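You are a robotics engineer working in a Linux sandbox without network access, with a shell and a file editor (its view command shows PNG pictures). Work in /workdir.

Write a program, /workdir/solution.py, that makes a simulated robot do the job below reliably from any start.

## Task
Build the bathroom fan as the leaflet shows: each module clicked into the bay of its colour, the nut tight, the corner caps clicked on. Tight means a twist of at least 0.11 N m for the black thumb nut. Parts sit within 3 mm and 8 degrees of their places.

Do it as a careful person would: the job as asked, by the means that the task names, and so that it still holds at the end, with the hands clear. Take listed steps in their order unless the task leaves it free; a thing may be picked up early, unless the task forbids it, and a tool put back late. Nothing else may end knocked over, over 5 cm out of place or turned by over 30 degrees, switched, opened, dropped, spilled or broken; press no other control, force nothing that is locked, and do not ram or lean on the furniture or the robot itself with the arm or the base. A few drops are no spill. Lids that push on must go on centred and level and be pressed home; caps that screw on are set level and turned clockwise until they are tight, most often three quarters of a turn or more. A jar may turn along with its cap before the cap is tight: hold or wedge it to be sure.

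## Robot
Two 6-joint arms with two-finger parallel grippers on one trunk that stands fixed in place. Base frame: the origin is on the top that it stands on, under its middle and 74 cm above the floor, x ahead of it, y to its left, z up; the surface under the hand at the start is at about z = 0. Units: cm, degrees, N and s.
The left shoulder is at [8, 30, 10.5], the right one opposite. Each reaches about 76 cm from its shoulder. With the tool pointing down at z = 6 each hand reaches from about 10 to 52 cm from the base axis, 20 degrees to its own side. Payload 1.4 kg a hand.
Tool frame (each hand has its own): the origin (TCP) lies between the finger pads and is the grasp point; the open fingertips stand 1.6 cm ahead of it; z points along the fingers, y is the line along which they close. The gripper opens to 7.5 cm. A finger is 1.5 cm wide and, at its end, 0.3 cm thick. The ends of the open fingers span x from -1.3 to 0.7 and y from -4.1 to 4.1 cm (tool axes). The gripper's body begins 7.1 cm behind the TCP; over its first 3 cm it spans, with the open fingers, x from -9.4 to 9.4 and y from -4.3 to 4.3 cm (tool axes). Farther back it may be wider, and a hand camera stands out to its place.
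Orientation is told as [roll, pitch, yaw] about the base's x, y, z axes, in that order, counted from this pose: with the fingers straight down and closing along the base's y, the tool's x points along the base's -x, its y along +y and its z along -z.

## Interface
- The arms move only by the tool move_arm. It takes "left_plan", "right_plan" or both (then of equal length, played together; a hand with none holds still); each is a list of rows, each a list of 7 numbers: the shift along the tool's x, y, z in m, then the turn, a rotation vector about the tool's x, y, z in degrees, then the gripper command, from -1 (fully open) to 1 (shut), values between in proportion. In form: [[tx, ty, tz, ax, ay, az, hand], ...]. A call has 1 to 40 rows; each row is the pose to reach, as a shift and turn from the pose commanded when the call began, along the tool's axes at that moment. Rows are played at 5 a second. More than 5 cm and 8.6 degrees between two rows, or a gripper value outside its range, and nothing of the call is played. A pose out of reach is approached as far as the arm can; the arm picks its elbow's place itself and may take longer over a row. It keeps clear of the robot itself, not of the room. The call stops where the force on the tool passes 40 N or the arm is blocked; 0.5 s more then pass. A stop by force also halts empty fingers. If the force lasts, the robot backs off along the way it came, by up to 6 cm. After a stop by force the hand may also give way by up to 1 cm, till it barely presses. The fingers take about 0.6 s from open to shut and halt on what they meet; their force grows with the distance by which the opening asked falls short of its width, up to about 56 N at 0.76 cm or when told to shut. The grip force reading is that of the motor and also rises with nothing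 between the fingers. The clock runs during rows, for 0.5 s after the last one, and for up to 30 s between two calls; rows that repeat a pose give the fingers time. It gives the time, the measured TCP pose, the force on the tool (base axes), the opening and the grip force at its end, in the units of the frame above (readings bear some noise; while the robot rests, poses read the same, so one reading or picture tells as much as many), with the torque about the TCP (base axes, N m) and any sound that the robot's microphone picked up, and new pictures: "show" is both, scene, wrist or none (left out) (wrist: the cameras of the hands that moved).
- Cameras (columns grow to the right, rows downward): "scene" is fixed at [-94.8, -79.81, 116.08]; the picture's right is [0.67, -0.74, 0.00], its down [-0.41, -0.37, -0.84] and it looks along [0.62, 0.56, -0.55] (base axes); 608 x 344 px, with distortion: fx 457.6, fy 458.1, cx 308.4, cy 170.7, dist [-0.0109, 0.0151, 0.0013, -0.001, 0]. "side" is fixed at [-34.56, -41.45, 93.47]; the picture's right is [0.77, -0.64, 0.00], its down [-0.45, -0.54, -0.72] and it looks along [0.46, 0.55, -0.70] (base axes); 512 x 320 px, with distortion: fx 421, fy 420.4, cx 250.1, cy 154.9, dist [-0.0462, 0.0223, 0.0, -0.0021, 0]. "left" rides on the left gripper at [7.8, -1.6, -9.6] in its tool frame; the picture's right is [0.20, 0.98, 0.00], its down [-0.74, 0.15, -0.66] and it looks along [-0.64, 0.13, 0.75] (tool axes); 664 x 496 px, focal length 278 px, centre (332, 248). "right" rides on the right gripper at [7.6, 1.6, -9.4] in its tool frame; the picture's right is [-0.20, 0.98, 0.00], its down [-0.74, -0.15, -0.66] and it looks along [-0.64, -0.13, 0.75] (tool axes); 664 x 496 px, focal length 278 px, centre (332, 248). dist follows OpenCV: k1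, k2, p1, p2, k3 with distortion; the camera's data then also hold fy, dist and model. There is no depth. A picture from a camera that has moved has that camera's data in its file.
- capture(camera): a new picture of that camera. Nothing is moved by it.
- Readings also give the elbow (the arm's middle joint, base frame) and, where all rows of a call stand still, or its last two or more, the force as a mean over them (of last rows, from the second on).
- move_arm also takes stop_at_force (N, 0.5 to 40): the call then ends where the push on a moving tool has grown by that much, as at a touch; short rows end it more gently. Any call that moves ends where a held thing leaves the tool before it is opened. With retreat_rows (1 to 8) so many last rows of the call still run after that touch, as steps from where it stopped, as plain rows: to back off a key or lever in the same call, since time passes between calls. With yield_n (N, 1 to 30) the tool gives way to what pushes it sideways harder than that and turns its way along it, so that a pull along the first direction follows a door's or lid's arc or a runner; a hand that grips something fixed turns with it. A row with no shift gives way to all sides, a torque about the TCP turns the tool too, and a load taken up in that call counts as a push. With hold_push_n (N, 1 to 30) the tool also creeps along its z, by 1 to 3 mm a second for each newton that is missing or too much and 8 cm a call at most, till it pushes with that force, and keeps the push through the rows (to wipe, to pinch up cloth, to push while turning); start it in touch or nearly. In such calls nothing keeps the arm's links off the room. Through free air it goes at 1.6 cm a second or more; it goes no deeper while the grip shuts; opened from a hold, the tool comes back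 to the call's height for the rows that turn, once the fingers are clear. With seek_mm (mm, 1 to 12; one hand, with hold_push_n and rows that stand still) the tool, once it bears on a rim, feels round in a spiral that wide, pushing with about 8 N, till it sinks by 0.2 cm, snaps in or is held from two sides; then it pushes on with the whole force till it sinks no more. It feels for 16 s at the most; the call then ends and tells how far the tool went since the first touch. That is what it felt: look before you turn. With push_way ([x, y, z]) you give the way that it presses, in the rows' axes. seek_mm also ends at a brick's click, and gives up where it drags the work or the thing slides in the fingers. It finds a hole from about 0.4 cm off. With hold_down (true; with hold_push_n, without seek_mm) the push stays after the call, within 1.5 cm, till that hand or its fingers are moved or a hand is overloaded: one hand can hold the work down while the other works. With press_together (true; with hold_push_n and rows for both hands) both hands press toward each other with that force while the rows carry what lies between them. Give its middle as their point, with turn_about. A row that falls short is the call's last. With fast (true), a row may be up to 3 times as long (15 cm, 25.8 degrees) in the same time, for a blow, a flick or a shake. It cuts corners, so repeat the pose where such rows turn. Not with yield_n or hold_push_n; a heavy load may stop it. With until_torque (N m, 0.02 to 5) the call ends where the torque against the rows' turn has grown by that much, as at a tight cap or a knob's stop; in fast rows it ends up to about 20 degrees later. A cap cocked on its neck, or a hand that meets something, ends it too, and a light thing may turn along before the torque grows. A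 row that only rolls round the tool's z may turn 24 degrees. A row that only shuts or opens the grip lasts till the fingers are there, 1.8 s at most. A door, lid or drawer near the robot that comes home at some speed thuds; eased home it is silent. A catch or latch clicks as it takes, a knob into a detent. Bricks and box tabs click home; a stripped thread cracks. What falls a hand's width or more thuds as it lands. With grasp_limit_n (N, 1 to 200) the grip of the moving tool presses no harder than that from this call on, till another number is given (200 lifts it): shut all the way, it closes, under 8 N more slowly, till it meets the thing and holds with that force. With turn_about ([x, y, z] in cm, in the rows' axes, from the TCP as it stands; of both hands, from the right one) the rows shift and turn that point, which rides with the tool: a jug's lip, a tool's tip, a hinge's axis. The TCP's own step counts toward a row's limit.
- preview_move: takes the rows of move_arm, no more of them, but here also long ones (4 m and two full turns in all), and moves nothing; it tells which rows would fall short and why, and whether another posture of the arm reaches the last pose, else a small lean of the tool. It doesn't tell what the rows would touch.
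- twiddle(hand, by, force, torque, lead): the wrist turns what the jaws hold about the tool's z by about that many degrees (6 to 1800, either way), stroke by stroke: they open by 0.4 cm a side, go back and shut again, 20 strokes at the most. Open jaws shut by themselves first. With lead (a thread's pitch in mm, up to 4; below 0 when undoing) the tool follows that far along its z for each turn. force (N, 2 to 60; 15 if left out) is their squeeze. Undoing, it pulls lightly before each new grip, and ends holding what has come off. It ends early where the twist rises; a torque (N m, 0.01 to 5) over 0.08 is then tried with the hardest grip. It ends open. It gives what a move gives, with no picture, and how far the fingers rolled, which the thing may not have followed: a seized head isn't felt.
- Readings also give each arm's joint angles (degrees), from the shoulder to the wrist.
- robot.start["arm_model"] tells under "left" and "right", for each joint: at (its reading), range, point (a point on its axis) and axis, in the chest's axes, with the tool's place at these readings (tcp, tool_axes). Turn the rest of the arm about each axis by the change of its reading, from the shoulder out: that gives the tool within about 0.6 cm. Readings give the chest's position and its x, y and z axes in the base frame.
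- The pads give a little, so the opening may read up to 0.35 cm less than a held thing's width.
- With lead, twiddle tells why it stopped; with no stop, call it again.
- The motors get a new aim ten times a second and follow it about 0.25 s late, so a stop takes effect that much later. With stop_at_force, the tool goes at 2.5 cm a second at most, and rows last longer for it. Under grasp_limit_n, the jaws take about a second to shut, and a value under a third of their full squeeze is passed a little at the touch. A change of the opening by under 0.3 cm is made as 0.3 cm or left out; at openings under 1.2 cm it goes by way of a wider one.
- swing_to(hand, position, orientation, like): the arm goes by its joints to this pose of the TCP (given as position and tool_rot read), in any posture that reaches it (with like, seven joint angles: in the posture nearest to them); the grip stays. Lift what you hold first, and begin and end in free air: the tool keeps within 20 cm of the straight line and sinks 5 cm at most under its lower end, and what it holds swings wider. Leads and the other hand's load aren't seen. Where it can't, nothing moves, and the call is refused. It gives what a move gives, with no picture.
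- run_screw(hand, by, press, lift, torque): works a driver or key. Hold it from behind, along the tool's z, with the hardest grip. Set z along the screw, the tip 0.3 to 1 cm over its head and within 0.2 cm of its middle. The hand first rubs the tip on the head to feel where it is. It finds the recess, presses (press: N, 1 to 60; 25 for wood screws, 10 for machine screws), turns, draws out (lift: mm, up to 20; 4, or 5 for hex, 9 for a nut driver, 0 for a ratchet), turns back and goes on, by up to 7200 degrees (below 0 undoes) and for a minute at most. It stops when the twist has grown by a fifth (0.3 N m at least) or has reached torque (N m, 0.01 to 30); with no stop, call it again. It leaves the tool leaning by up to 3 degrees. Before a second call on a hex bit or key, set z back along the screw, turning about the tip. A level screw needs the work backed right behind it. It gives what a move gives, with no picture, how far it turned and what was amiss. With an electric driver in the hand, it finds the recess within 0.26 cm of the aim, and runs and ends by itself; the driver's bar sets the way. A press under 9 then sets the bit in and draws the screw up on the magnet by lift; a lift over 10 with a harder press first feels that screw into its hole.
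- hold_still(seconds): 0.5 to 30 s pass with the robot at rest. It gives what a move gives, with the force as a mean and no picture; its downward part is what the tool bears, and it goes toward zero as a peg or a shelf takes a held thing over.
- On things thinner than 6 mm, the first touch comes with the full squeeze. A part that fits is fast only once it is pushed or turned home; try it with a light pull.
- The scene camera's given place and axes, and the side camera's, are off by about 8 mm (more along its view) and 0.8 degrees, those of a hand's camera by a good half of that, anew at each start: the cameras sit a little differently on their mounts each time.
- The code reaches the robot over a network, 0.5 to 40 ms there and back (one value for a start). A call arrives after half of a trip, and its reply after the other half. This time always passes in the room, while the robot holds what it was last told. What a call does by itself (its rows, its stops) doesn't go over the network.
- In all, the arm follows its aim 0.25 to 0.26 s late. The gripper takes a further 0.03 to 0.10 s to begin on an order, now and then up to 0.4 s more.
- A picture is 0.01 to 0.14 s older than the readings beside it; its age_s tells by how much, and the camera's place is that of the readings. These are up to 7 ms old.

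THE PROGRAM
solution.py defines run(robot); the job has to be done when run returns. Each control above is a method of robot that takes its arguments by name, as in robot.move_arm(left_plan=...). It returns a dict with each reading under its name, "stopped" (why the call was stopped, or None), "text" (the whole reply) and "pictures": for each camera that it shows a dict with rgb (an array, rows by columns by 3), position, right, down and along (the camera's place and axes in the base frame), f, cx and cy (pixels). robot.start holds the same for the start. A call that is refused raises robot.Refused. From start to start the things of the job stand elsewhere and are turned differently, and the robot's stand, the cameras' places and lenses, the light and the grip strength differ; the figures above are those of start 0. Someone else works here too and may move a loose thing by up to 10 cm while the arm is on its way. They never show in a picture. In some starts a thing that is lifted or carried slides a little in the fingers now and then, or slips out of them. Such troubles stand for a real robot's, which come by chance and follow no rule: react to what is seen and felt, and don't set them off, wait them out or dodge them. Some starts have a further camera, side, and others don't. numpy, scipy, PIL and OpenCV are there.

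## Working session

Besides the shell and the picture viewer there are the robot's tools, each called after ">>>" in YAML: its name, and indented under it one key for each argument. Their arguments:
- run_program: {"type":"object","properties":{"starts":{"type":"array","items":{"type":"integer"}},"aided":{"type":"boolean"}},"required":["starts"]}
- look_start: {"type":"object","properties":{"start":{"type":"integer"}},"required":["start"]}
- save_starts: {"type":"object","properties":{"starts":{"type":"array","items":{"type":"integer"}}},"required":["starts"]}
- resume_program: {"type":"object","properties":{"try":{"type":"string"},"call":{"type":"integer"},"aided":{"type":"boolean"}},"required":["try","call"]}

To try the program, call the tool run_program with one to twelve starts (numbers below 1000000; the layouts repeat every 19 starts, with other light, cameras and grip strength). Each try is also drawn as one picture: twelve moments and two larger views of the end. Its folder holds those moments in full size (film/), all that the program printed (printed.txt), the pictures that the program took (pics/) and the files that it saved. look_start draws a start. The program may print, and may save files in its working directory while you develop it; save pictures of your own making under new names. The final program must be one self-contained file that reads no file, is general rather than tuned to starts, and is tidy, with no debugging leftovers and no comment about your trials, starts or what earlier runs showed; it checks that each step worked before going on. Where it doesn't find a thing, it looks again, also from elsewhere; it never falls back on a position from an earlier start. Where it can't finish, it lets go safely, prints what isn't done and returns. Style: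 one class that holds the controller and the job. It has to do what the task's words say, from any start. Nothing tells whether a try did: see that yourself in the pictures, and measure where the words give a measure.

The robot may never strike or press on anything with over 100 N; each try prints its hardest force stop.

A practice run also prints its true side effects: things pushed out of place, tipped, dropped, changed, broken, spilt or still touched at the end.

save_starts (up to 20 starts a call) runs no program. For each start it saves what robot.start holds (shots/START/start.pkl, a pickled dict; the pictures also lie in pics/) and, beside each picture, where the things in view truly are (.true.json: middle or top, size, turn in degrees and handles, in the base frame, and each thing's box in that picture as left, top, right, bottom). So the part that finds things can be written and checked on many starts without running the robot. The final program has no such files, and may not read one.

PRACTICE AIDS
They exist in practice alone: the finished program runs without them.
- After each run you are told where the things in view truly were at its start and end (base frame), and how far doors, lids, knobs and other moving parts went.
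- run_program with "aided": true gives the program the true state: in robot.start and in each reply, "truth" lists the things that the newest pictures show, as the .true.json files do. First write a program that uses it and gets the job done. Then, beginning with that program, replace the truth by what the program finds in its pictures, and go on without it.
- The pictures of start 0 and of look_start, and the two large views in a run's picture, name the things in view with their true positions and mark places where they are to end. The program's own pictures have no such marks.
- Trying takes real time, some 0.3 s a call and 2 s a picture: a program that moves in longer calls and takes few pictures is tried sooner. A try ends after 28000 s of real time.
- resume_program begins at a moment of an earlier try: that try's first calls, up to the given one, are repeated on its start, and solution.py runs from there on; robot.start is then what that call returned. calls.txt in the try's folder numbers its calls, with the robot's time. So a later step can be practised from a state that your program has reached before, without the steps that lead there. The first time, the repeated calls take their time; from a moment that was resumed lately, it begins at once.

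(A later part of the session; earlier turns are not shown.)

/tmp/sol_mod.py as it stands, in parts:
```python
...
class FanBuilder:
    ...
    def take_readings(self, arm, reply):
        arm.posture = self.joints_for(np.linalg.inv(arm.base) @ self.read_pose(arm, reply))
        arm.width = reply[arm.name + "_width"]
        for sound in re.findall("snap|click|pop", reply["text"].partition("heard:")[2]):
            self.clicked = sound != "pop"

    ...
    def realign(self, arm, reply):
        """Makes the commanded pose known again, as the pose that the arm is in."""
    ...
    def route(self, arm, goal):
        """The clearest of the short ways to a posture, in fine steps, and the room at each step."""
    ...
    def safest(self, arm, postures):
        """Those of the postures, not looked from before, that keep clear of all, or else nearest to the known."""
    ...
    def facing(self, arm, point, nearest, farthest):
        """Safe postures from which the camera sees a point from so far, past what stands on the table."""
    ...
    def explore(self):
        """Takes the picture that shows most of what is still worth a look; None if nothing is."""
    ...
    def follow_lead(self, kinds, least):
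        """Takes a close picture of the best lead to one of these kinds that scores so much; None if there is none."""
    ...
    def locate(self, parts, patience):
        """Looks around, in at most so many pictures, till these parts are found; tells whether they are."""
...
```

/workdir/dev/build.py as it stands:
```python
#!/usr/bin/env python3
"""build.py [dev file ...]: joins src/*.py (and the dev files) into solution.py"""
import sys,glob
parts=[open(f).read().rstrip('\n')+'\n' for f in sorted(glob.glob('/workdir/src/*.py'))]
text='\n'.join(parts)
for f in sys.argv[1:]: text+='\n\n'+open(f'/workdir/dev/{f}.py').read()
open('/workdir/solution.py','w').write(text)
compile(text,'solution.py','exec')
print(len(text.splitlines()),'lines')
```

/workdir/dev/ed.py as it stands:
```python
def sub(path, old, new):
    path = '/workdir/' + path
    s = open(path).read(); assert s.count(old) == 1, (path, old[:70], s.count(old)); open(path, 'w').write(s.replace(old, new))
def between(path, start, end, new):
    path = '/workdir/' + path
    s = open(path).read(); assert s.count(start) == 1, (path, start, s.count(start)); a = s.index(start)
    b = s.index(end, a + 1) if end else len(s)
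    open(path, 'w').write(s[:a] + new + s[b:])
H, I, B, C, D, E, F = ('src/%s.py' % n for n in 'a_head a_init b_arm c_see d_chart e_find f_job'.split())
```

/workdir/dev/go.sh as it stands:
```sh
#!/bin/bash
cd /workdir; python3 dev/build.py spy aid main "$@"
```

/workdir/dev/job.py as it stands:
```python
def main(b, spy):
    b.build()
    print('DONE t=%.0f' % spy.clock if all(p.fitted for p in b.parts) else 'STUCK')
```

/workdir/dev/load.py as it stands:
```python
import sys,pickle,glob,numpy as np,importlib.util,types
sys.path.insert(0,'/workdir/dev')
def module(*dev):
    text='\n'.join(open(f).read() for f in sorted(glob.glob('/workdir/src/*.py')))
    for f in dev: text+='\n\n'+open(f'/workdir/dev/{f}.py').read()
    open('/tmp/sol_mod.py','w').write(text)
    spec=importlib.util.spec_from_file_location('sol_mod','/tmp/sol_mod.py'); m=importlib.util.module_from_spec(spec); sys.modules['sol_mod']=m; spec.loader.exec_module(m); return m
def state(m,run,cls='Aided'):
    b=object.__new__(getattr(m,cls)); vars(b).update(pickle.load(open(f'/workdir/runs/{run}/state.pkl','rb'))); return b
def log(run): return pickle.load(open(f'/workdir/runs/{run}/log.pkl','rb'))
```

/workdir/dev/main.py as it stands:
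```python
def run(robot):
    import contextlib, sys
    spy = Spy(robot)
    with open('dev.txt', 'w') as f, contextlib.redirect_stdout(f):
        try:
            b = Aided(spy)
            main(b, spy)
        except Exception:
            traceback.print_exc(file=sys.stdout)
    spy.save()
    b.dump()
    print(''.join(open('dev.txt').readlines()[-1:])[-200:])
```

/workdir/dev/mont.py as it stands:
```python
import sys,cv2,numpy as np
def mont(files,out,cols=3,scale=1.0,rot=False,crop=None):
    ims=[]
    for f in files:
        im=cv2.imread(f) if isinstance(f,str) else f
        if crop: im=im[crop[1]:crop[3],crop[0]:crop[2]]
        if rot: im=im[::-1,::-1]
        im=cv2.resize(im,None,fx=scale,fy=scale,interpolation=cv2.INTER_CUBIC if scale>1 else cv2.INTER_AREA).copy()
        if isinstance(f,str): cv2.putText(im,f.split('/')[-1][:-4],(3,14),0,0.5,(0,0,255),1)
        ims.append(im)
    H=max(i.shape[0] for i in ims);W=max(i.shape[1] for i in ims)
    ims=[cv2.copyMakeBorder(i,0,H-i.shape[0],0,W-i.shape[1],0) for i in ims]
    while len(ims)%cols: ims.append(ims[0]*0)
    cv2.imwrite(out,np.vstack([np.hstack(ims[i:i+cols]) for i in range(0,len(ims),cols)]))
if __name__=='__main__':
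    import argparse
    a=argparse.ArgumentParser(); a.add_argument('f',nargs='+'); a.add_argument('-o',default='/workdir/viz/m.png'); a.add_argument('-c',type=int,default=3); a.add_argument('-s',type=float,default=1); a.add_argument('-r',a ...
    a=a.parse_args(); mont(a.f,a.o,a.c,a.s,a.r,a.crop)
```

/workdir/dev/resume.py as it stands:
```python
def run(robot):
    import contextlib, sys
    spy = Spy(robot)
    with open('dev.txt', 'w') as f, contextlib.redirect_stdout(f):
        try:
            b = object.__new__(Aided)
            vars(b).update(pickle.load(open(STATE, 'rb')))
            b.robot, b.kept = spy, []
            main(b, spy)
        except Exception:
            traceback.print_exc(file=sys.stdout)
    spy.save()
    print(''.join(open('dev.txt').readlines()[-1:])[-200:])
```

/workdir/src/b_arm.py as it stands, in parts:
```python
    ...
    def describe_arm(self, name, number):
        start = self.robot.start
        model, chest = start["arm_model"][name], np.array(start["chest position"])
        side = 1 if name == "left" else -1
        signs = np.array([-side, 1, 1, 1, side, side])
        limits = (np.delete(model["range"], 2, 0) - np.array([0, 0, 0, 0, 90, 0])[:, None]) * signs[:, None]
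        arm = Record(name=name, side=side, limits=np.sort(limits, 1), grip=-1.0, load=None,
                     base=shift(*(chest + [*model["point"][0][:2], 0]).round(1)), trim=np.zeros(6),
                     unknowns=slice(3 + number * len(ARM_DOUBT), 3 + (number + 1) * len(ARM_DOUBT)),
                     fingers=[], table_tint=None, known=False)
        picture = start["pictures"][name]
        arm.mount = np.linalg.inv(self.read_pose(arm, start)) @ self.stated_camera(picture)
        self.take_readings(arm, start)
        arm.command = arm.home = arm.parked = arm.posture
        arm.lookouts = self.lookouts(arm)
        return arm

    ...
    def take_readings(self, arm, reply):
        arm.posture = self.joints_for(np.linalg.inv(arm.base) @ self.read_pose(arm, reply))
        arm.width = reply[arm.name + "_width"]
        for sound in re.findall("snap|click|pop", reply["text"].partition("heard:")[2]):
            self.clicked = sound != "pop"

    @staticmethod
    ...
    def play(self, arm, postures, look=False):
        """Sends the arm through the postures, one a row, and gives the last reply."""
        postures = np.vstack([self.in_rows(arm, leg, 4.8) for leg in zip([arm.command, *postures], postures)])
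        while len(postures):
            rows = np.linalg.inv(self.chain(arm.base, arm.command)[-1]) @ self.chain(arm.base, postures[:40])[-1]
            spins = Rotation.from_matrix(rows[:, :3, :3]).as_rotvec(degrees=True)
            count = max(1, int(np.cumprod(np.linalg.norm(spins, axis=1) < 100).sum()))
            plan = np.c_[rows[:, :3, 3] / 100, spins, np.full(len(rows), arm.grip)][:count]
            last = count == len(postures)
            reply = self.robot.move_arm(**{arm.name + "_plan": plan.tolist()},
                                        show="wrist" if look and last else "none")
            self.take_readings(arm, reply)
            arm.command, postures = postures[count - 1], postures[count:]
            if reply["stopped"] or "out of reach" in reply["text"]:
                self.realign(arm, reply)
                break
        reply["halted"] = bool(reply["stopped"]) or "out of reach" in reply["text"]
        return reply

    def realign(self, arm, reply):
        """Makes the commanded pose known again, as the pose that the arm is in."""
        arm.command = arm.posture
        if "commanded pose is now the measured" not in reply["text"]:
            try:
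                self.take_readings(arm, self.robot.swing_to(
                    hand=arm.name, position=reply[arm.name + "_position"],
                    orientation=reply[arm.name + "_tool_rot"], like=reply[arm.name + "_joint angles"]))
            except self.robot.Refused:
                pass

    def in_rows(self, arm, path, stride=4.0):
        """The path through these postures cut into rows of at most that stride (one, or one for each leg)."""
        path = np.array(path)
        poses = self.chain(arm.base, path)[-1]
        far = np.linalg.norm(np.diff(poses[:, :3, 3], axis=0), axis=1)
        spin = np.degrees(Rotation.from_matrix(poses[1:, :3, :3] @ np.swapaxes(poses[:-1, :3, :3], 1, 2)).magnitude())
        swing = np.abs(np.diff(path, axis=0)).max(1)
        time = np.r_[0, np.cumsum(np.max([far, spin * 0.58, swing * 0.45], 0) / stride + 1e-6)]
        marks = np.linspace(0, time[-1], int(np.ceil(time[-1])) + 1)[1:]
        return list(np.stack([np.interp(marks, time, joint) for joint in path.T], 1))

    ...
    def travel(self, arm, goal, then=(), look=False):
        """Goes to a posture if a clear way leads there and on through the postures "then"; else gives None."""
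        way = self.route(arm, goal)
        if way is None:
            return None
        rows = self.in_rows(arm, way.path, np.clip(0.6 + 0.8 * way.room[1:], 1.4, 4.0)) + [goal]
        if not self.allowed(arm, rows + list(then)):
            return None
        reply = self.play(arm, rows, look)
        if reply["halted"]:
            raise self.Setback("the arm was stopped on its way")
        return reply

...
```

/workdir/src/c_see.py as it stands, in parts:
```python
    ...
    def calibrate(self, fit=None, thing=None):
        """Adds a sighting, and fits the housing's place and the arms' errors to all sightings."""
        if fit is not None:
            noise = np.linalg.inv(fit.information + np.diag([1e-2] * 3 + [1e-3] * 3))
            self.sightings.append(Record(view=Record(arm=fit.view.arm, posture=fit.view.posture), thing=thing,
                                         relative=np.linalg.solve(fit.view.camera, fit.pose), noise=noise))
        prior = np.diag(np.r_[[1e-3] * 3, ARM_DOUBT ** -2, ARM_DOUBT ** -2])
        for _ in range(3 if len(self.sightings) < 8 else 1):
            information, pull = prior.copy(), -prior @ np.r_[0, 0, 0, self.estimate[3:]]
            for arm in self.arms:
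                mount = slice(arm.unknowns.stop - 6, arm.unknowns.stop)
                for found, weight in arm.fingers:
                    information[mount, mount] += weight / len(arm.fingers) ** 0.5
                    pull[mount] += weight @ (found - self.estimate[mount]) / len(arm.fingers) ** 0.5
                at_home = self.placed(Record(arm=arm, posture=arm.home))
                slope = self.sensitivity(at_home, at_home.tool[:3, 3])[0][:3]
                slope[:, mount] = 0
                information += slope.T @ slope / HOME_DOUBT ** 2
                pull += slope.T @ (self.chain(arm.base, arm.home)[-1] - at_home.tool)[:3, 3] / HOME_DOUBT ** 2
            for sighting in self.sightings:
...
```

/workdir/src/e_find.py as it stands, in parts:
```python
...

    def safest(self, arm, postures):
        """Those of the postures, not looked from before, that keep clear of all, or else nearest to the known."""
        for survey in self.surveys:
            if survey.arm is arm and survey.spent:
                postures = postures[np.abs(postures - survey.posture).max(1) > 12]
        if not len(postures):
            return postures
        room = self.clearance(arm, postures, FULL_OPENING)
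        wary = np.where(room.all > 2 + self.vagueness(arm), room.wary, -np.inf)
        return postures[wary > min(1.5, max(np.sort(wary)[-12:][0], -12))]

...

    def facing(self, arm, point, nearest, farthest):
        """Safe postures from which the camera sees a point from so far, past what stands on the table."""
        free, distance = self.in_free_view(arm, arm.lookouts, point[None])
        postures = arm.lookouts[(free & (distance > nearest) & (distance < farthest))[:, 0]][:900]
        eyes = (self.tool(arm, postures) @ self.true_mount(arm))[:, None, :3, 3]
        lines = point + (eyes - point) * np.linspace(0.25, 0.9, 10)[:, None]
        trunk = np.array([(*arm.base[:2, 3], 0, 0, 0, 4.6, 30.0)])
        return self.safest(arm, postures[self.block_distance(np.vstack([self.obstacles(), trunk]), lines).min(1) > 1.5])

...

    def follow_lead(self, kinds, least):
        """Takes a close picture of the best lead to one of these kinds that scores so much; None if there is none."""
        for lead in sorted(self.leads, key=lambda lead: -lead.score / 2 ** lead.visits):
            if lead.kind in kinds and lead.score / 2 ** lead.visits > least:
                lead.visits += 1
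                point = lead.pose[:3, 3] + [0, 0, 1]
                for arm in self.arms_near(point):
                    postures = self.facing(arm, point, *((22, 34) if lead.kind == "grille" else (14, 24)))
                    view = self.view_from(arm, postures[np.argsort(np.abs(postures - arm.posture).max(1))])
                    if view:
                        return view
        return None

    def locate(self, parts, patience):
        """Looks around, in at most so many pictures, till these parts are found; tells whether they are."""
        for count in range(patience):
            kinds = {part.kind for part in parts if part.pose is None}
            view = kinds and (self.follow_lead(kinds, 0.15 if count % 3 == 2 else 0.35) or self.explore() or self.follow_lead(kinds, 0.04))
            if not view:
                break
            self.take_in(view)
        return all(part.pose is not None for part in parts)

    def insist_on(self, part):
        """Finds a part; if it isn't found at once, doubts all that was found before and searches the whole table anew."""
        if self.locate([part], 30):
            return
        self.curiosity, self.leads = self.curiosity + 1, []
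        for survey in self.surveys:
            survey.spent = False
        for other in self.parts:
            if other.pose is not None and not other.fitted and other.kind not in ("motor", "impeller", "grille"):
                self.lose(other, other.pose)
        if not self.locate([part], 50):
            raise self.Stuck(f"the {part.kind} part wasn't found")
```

View /workdir/viz/m.png

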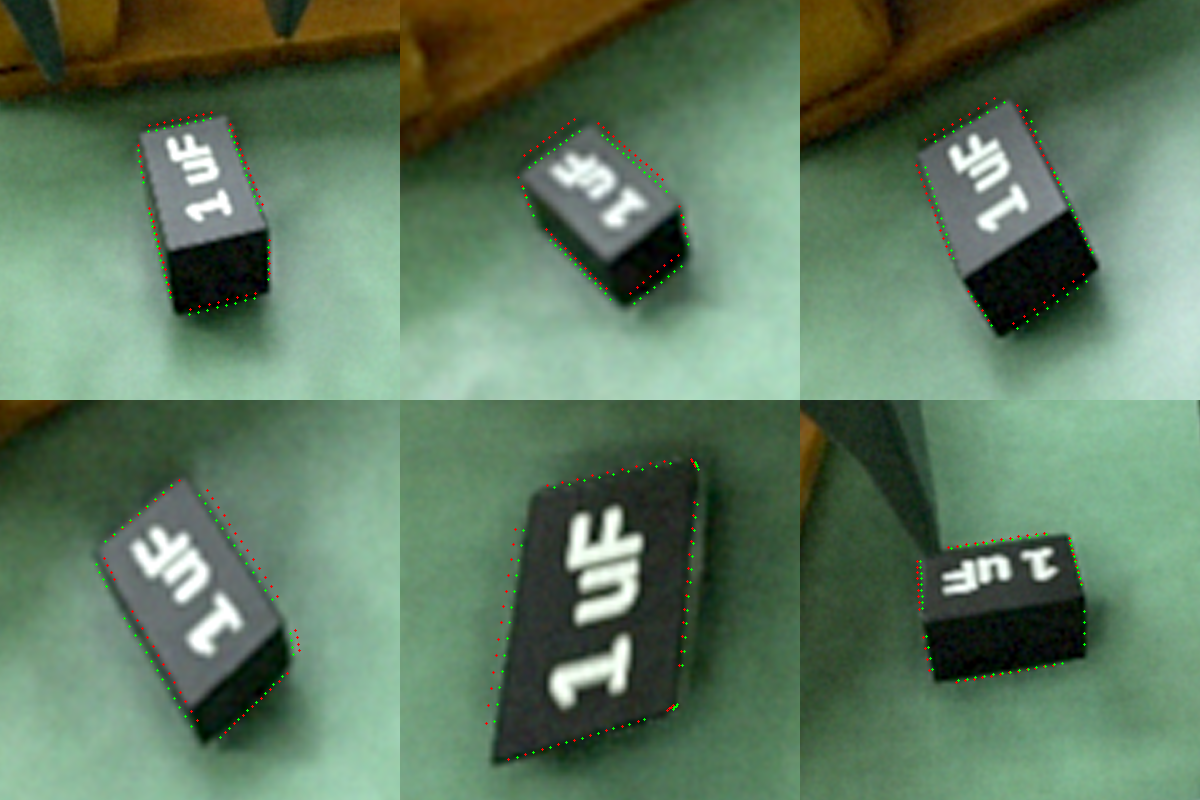

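```bash
cd /workdir/dev; cat dsl.py; for f in st3.py st4.py; do echo "== $f"; cat $f; done; echo == fitchk2; head -30 fitchk2.py
```

```text
from load import *
m=module(); globals().update({k:v for k,v in vars(m).items() if not k.startswith('__')})
from mont import mont
np.set_printoptions(precision=2,suppress=True,linewidth=200)
def each(pattern='*'):
    for f in sorted(glob.glob(f'/workdir/viz/ds/{pattern}.pkl')):
        b=object.__new__(FanBuilder); vars(b).update(pickle.load(open(f,'rb')))
        for p in b.parts: p.pose,p.fitted=None,False
        b.name=f.split('/')[-1][:-4]
        for v in b.kept:
            v=Record(**vars(v)); v.rgb=cv2.imdecode(v.png,1).astype(np.float32); v.image=b.vivid(v.rgb); b.placed(v); b.find_table(v)
            yield b,v
def visible(b,v,kind,pose):
    if pose[2,3]>0.5 or kind=='housing': return False
    pts=carried(pose,np.array([[0,0,KINDS[kind].top*.7]])); px=b.pixels(v,pts)
    if not b.in_frame(v,px,12).all() or b.sample(np.float32(v.clear),px)[0]<0.9: return False
    line=pts+(v.camera[:3,3]-pts)*np.linspace(0.02,1,60)[:,None]
    return b.block_distance(b.obstacles(),line).min()>0.3
== st3.py
from dsl import *
import time
rows=[]; t0=time.time()
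for b,v in each(*sys.argv[1:2]):
    def cr(pose,kind):
        c=b.pixels(v,pose[None,:3,3]+[0,0,1])[0]; h=(KINDS[kind].radius+max(KINDS[kind].half)+3+6*(kind=='grille')+2*(kind=='impeller'))*v.f/np.linalg.norm(pose[:3,3]-v.camera[:3,3]); k=50/h
        return cv2.warpAffine(v.rgb[...,::-1].astype(np.uint8),np.array([[-k,0,50+k*c[0]],[0,-k,50+k*c[1]]]),(100,100))
    hit=set()
    for l in b.spot_parts(v,KINDS):
        if b.block_distance(b.obstacles(),l.pose[None,:3,3])[0]<0.3: continue
        shape=KINDS[l.kind]
        fit=b.sight_part(v,l,0.9,np.arange(0,360/shape.folds,90 if l.kind=='motor' else 30))
        pose=fit.pose if fit else l.pose
        d,k,i=min([(np.linalg.norm(pose[:2,3]-p[:2,3])-(7 if k=='grille' and l.kind!=k else 3 if k=='impeller' and l.kind!=k else 0)-(k==l.kind),k,i) for i,(k,p) in enumerate(v.things) if k!='housing' and p[2,3]<.5],default=(9,'',0))
        k=k if d<2 else '-'
        if k==l.kind: hit.add(i)
        rows.append(Record(run=b.name,n=v.n,kind=l.kind,true=k,score=l.score,dist=np.linalg.norm(l.pose[:3,3]-v.camera[:3,3]),q=fit.quality if fit else 0,share=fit.share if fit else 0,count=fit.count if fit else 0,im=cr(pose,l.kind)))
    for i,(k,p) in enumerate(v.things):
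        if i not in hit and visible(b,v,k,p) and np.linalg.norm(p[:3,3]-v.camera[:3,3])<min(44,2.4*v.camera[2,3]):
            rows.append(Record(run=b.name,n=v.n,kind=k,true=k,score=0,dist=np.linalg.norm(p[:3,3]-v.camera[:3,3]),q=0,share=0,count=0,im=cr(p,k)))
pickle.dump(rows,open('/tmp/rows_%s.pkl'%sys.argv[2],'wb')); print(time.time()-t0)
== st4.py
from dsl import *
import collections
rows=[r for f in glob.glob('/tmp/rows_*.pkl') for r in pickle.load(open(f,'rb'))]
bad=[]
for k in KINDS:
    T=[r for r in rows if r.kind==k==r.true]; F=[r for r in rows if r.kind==k!=r.true]
    near=[r for r in T if r.dist<27+12*(k=='grille')]
    ok=lambda r:r.q>0.7 and r.share>0.7
    print('%8s true %d lead %.2f fit %.2f nearok %d/%d score'%(k,len(T),np.mean([r.score>0 for r in T]),np.mean([r.q>0 for r in T]),sum(map(ok,near)),len(near)),np.percentile([r.score for r in T if r.score],[10,50]),'| false',len(F),'>0.6:',sum(r.score>.6 for r in F),'fit',dict(collections.Counter(r.true for r in F if r.q>0)),'ok',dict(collections.Counter(r.true for r in F if ok(r) and r.dist<27+12*(k=='grille'))))
    bad+=[r for r in F if ok(r)]
for r in bad: cv2.putText(r.im,'%s %.2f %d'%(r.kind[:3],r.q,r.dist),(1,10),0,0.38,(0,0,255),1)
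if bad: mont([r.im for r in bad[:52]],'/workdir/viz/m.png',13)
== fitchk2
exec(open('fitchk.py').read().split('FING=')[0])
FB=FINGER_BALLS.copy()
HB=np.array([[x,y,-7.8,1.5] for x in (-1.0,-4.4,-7.8) for y in (-3.3,0,3.3)]+[[-4.4,0,-11.2,3.2],[-4.4,0,-14.5,3.2],[3.0,0,-11.0,1.6],[8.3,1.8,-10.8,2.3]])
BODY=[[-1,[6,30,4.2,6,22.7,4.2,4.3]],[0,[1.7,0,0,1.2,0,.7,5.3]],[1,[0,0,3,0,0,22,4.2]],[1,[0,-2,26.4,0,2,26.4,5.3]],
      [-1,[-1,0,1,0,0,3,5.5]],[-1,[1,0,3,-4.6,0,23,2.5]],[-1,[-5.7,0,20,-10,0,60,3]],[-1,[0,0,8,-1,0,9.5,3.4]]]
def moving():
    out=[]
    for c in FB:
        for sg in (1,-1): out.append((carried(F[:,-1],(c[:3]+np.c_[0*W,W/2,0*W][:,None])*[1,sg,1])[:,0],c[3]))
    for c in HB: out.append((carried(F[:,-1],c[:3]*np.c_[1+0*W,-side,1+0*W][:,None])[:,0],c[3]))
    for c in LINK_BALLS[7:]: out.append((carried(F[:,int(c[0])],c[None,1:4])[:,0],c[4]))
    return np.stack([o[0] for o in out],1),np.array([o[1] for o in out])
M,mr=moving()
grp=np.r_[np.repeat(np.arange(len(FB)),2),len(FB)+np.array([0]*3+[1]*3+[2]*3+[3,3,4,5]),len(FB)+6+np.arange(len(LINK_BALLS)-7)]
ng=grp.max()+1
x0=np.r_[np.ravel([c for _,c in BODY]),np.zeros(ng)].astype(float)
def fixed(x):
    X=x[:-ng].reshape(-1,7)
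    out=[(carried(LF[:,j],c[:6].reshape(2,3)) if j>=0 else np.tile(c[:6].reshape(2,3),(N,1,1)),c[6]) for (j,_),c in zip(BODY,X)]
    return np.stack([o[0] for o in out],1),np.array([o[1] for o in out])
def pd(p,a,b_):
    t=np.clip(((p-a)*(b_-a)).sum(-1)/(((b_-a)**2).sum(-1)+1e-9),0,1); return np.linalg.norm(p-a-(b_-a)*t[...,None],axis=-1)
def dists(x):
    B,br=fixed(x); D=pd(M[:,:,None],B[:,None,:,0],B[:,None,:,1])-(mr+x[-ng:][grp])[:,None]-br
    D[np.ix_(side>0,[len(mr)-4],[1,2,3])]=9; return D
def pair(x,i,j):
    B,br=fixed(x); n=np.arange(N); return pd(M[n,i],B[n,j,0],B[n,j,1])-(mr+x[-ng:][grp])[i]-br[j]
x=x0.copy()
lam=np.r_[np.full(len(x)-ng,0.05),np.full(len(FB),float(sys.argv[1])),np.full(ng-len(FB),0.1)]
for it in range(32):
```

```bash
cd /workdir/dev; ls /tmp/rows_*; ls ../viz/ds | wc -l; ls ../viz/ds | head -30 | tr '\n' ' '; python3 st4.py | cut -c1-220; export OMP_NUM_THREADS=1 OPENBLAS_NUM_THREADS=1; mkdir -p /tmp/oldrows; mv /tmp/rows_* /tmp/oldrows/; (python3 st3.py '*[02468]' a & python3 st3.py '*[13579]' b; wait); python3 st4.py | cut -c1-220
```

```text
/tmp/rows_a.pkl
/tmp/rows_b.pkl
33
032_start1.pkl 032_start2.pkl 032_start3.pkl 032_start4.pkl 032_start5.pkl 032_start9.pkl 033_start10.pkl 033_start11.pkl 033_start15.pkl 033_start17.pkl 033_start6.pkl 033_start7.pkl 033_start8.pkl 034_start12.pkl 034_start13.pkl 034_start14.pkl 034_start16.pkl 034_start18.pkl 034_start21.pkl 034_start34.pkl 034_start36.pkl 035_start101.pkl 035_start102.pkl 035_start103.pkl 035_start104.pkl 035_start105.pkl 035_start106.pkl 035_start107.pkl 035_start108.pkl 035_start109.pkl    motor true 158 lead 0.94 fit 0.91 nearok 42/60 score [0.41 0.7 ] | false 1897 >0.6: 383 fit {'-': 10, 'cap': 1} ok {'-': 3}
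impeller true 128 lead 0.93 fit 0.87 nearok 34/39 score [0.41 0.58] | false 494 >0.6: 6 fit {'-': 11} ok {'-': 1}
     nut true 224 lead 0.98 fit 0.96 nearok 52/70 score [0.5  0.77] | false 400 >0.6: 36 fit {'black': 26, '-': 13, 'cap': 1} ok {'-': 1}
    blue true 238 lead 0.99 fit 0.99 nearok 58/65 score [0.58 0.8 ] | false 5 >0.6: 4 fit {'-': 5} ok {}
   black true 228 lead 0.95 fit 0.95 nearok 55/70 score [0.51 0.73] | false 1014 >0.6: 291 fit {'nut': 85, 'impeller': 53, '-': 117, 'cap': 14, 'blue': 2, 'motor': 1} ok {'blue': 1, '-': 1}
  orange true 256 lead 0.95 fit 0.95 nearok 56/64 score [0.59 0.86] | false 218 >0.6: 37 fit {'motor': 49, '-': 50, 'cap': 2, 'black': 1, 'impeller': 1, 'nut': 1} ok {'black': 1}
   green true 253 lead 0.99 fit 0.98 nearok 57/76 score [0.5  0.69] | false 8 >0.6: 2 fit {'-': 3} ok {}
  grille true 211 lead 1.00 fit 1.00 nearok 75/127 score [0.44 0.59] | false 718 >0.6: 58 fit {'-': 6} ok {}
     cap true 1006 lead 0.98 fit 0.95 nearok 243/280 score [0.76 0.94] | false 4179 >0.6: 997 fit {'black': 77, 'nut': 13, 'blue': 17, '-': 298, 'motor': 12, 'orange': 13, 'impeller': 108, 'grille': 4, 'green': 3} ok {'m
Still running in the background as job /tmp/bash_jobs.1000/6acd9887a5d1 (pid 9657).
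```

```bash
cd /workdir/dev; python3 - <<'EOF'
from ed import *
sub(B,'''                     fingers=[], table_tint=None, known=False)''','''                     fingers=[], table_tint=None, known=False, adrift=True)''')
sub(B,'''        arm.width = reply[arm.name + "_width"]
''','''        arm.width = reply[arm.name + "_width"]
        arm.stance = dict(position=reply[arm.name + "_position"], orientation=reply[arm.name + "_tool_rot"],
                          like=reply[arm.name + "_joint angles"])
''')
sub(B,'''            if reply["stopped"] or "out of reach" in reply["text"]:
                self.realign(arm, reply)
                break
        reply["halted"] = bool(reply["stopped"]) or "out of reach" in reply["text"]
        return reply
''','''            reply["halted"] = bool(reply["stopped"]) or "out of reach" in reply["text"]
            if reply["halted"]:
                self.realign(arm)
                break
        return reply
''')
between(B,'''    def realign(self''','''    def in_rows''','''    def realign(self, arm):
        """Makes the commanded pose known again, as the pose that the arm is in."""
        arm.command, arm.adrift = arm.posture, False
        try:
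            self.take_readings(arm, self.robot.swing_to(hand=arm.name, **arm.stance))
        except self.robot.Refused:
            arm.adrift = True

''')
sub(B,'''        way = self.route(arm, goal)
        if way is None:''','''        if arm.adrift:
            self.realign(arm)
        way = self.route(arm, goal)
        if way is None:''')
sub(F,'''            for arm in self.arms:
                self.realign(arm, self.robot.start)
''','')
sub(E,'''    def safest(self, arm, postures):
        """Those of the postures, not looked from before, that keep clear of all, or else nearest to the known."""''',
'''    def safest(self, arm, postures, daring=12):
        """Those of the postures, not looked from before, that keep clear of all, or else reach least into the unknown."""''')
sub(E,'''max(np.sort(wary)[-12:][0], -12))]''','''max(np.sort(wary)[-12:][0], -daring))]''')
sub(E,'''    def facing(self, arm, point, nearest, farthest):''','''    def facing(self, arm, point, nearest, farthest, daring=12):''')
sub(E,'''lines).min(1) > 1.5])''','''lines).min(1) > 1.5], daring)''')
sub(E,'''    def follow_lead(self, kinds, least):''','''    def follow_lead(self, kinds, least, daring):''')
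sub(E,'''*((22, 34) if lead.kind == "grille" else (14, 24)))''','''*((22, 34) if lead.kind == "grille" else (14, 24)), daring)''')
sub(E,'''    def locate(self, parts, patience):''','''    def locate(self, parts, patience, daring=3):''')
sub(E,'''            view = kinds and (self.follow_lead(kinds, 0.15 if count % 3 == 2 else 0.35) or self.explore() or self.follow_lead(kinds, 0.04))
''','''            view = kinds and (self.follow_lead(kinds, 0.15 if count % 3 == 2 else 0.35, daring) or self.explore()
                              or self.follow_lead(kinds, 0.04, daring))
''')
sub(E,'''        if not self.locate([part], 50):''','''        if not self.locate([part], 50, daring=10):''')
EOF
grep -n "realign\|def facing\|def safest\|follow_lead\|def locate" aid.py job.py main.py spy.py resume.py; sed -n 1,200p aid.py | head -120
```

```text
class Aided(FanBuilder):
    def view_of(self, arm, reply):
        view = super().view_of(arm, reply)
        view.n = self.robot.n
        view.truth = reply.get('truth')
        jpg = cv2.imencode('.png', view.rgb.astype(np.uint8))[1]
        self.kept = getattr(self, 'kept', []) + [Record(**{**vars(view), 'image': None, 'rgb': None, 'png': jpg, 'load': view.load and Record(**vars(view.load)), 'survey': False})]
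        return view

    def take_in(self, view):
        self.kept[-1].survey = True
        print('#%d survey %s' % (view.n, view.arm.name), view.posture.round(), 'cam', view.camera[:3, 3].round(), 'miss', [p.kind for p in self.parts if p.pose is None])
        super().take_in(view)

    def match(self, view, thing, expected, doubt):
        fit = super().match(view, thing, expected, doubt)
        if fit:
            tw = twist_between(expected, fit.pose)
            print('#%d %s q%.2f n%d off %s %s' % (view.n, thing.kind, fit.quality, fit.count, ' '.join('%.2f' % x for x in tw[:3]), ' '.join('%.1f' % x for x in tw[3:])))
        else:
            print('#%d %s q0.00 not in view' % (view.n, thing.kind))
        return fit

    def place_part(self, part, fit):
        new = part.pose is None
        super().place_part(part, fit)
        t = self.robot.true(part.kind)
        if new and t and self.robot.housing0:
            h = self.robot.housing0
            p = shift(*h['centre'][:2]) @ turn('z', h['yaw']) @ np.linalg.inv(self.housing.pose) @ part.pose
            t = min(t, key=lambda t: np.linalg.norm(p[:2, 3] - t['centre'][:2]))
            fold = 360 / KINDS[part.kind].folds
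            print('   FOUND %s q%.2f err' % (part.kind, fit.quality), p[:2, 3] - t['centre'][:2], 'z %.2f' % p[2, 3], 'yaw err %.1f' % ((heading(p) - t['yaw'] + fold / 2) % fold - fold / 2) if fold > 40 else '')

    def push(self, arm, pose, force, rocks=6, **kw):
        self.last_push = super().push(arm, pose, force, rocks, **kw)
        if kw.get('stride') == 2.0:
            print('#%d twist 0' % self.robot.n, self.last_push[arm.name + '_ft_torque'][2])
        if force >= 9:
            print('#%d   bear (press) F%d c0.0 Fz %.0f' % (self.robot.n, force, self.last_push[arm.name + '_force'][2]), twist_between(pose, self.tool(arm)))
        return self.last_push
    watch = False

    def bear(self, arm, goal, height, force, **motion):
        h = super().bear(arm, goal, height, force, **motion)
        t = self.robot.true(arm.load.part.kind)
        t = min(t, key=lambda t: np.linalg.norm(goal[:3, 3] - t['centre'])) if t else None
        here = twist_between(np.eye(4), np.linalg.solve(goal, self.tool(arm) @ arm.load.pose))
        print('#%d   bear %s h%.2f F%d c%.1f -> Fz %.0f at' % (self.robot.n, arm.load.part.kind, height, force, motion.get('circle', 0), self.last_push[arm.name + '_force'][2]), here[:3], t and ('true h %.1f' % (t['foot_top_z'][0] - KINDS[arm.load.part.kind].seat), t['yaw'], t['tilt']))
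        return h

    def approach(self, part, way):
        line = '#%d ===== pick %s %s cost %.1f tilt %.0f w %.1f t=%.0f' % (self.robot.n, part.kind, way.arm.name, way.cost, 180 - slant(way.grasp), way.opening, self.robot.clock)
        line += ' %s -> %s' % (part.pose[:2, 3], 'DRAG %s' % way.step if way.step is not None else 'ASIDE' if way.goal is None else way.goal[:3, 3])
        try:
            ok = True
            ok = super().approach(part, way)
        finally:
            print(line if ok else line.replace('===== pick', 'noway'))
        return ok

    def watch_load(self, arm, reply, *a):
        old = arm.load.pose
        view = super().watch_load(arm, reply, *a)
        tw = twist_between(old, arm.load.pose)
        if not a and (np.abs(tw[:3]).max() > 0.1 or np.abs(tw[3:]).max() > 2):
            print('#%d SLIDE %s' % (view.n, arm.load.part.kind), tw)
        return view

    def feel_rim(self, arm, target, rim):
        old = arm.load.pose
        super().feel_rim(arm, target, rim)
        print('#%d   rim correction' % self.robot.n, twist_between(old, arm.load.pose)[:3])

    def dump(self, name='state.pkl'):
        d = {k: v for k, v in vars(self).items() if k != 'robot'}
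        d['surveys'] = [Record(**{**vars(s), 'table': np.uint8(s.table), 'clear': None}) for s in self.surveys]
        pickle.dump(d, open(name, 'wb'))

    def note(self, *a):
        print('#%d' % self.robot.n, *a)
```

```bash
cat /tmp/bash_jobs.1000/6acd9887a5d1/stdout | tail -12 | cut -c1-220; ps aux --sort=-%cpu | head -4 | cut -c1-150
```

```text
/tmp/rows_a.pkl
/tmp/rows_b.pkl
33
032_start1.pkl 032_start2.pkl 032_start3.pkl 032_start4.pkl 032_start5.pkl 032_start9.pkl 033_start10.pkl 033_start11.pkl 033_start15.pkl 033_start17.pkl 033_start6.pkl 033_start7.pkl 033_start8.pkl 034_start12.pkl 034_s
impeller true 128 lead 0.93 fit 0.87 nearok 34/39 score [0.41 0.58] | false 494 >0.6: 6 fit {'-': 11} ok {'-': 1}
     nut true 224 lead 0.98 fit 0.96 nearok 52/70 score [0.5  0.77] | false 400 >0.6: 36 fit {'black': 26, '-': 13, 'cap': 1} ok {'-': 1}
    blue true 238 lead 0.99 fit 0.99 nearok 58/65 score [0.58 0.8 ] | false 5 >0.6: 4 fit {'-': 5} ok {}
   black true 228 lead 0.95 fit 0.95 nearok 55/70 score [0.51 0.73] | false 1014 >0.6: 291 fit {'nut': 85, 'impeller': 53, '-': 117, 'cap': 14, 'blue': 2, 'motor': 1} ok {'blue': 1, '-': 1}
  orange true 256 lead 0.95 fit 0.95 nearok 56/64 score [0.59 0.86] | false 218 >0.6: 37 fit {'motor': 49, '-': 50, 'cap': 2, 'black': 1, 'impeller': 1, 'nut': 1} ok {'black': 1}
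   green true 253 lead 0.99 fit 0.98 nearok 57/76 score [0.5  0.69] | false 8 >0.6: 2 fit {'-': 3} ok {}
  grille true 211 lead 1.00 fit 1.00 nearok 75/127 score [0.44 0.59] | false 718 >0.6: 58 fit {'-': 6} ok {}
     cap true 1006 lead 0.98 fit 0.95 nearok 243/280 score [0.76 0.94] | false 4179 >0.6: 997 fit {'black': 77, 'nut': 13, 'blue': 17, '-': 298, 'motor': 12, 'orange': 13, 'impeller': 108, 'grille': 4, 'green': 3} ok {'m
USER       PID %CPU %MEM    VSZ   RSS TTY      STAT START   TIME COMMAND
root      3183  1.0  0.0      0     0 ?        I    04:19   5:15 [kdamond.0]
```

```bash
cat /tmp/bash_jobs.1000/6acd9887a5d1/stdout | tail -9 | cut -c1-200; cd /workdir; dev/go.sh job; python3 -m pyflakes solution.py 2>&1 | head
```

```text
   motor true 152 lead 0.91 fit 0.89 nearok 42/60 score [0.41 0.71] | false 1826 >0.6: 375 fit {'-': 10, 'impeller': 1, 'cap': 1} ok {'-': 3}
impeller true 128 lead 0.93 fit 0.87 nearok 34/39 score [0.41 0.58] | false 480 >0.6: 6 fit {'-': 11} ok {'-': 1}
     nut true 224 lead 0.97 fit 0.96 nearok 52/70 score [0.5  0.77] | false 382 >0.6: 35 fit {'black': 25, '-': 13, 'cap': 1} ok {'-': 1}
    blue true 238 lead 0.99 fit 0.99 nearok 58/65 score [0.58 0.8 ] | false 5 >0.6: 4 fit {'-': 5} ok {}
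   black true 225 lead 0.94 fit 0.94 nearok 53/70 score [0.51 0.73] | false 988 >0.6: 284 fit {'-': 140, 'nut': 88, 'cap': 37, 'impeller': 67, 'motor': 7, 'blue': 1} ok {'-': 1, 'blue': 1}
  orange true 253 lead 0.95 fit 0.94 nearok 56/64 score [0.58 0.86] | false 214 >0.6: 37 fit {'motor': 46, '-': 50, 'black': 1, 'impeller': 1, 'cap': 2, 'nut': 1} ok {'black': 1}
   green true 251 lead 0.99 fit 0.98 nearok 57/76 score [0.5  0.68] | false 7 >0.6: 2 fit {'-': 3} ok {}
  grille true 210 lead 1.00 fit 1.00 nearok 75/126 score [0.44 0.59] | false 726 >0.6: 59 fit {'-': 6} ok {}
     cap true 1003 lead 0.98 fit 0.95 nearok 243/280 score [0.76 0.94] | false 3936 >0.6: 948 fit {'-': 275, 'grille': 4, 'black': 77, 'impeller': 108, 'blue': 17, 'nut': 12, 'orange': 13, 'motor': 10
2038 lines
python3.13: No module named pyflakes
```

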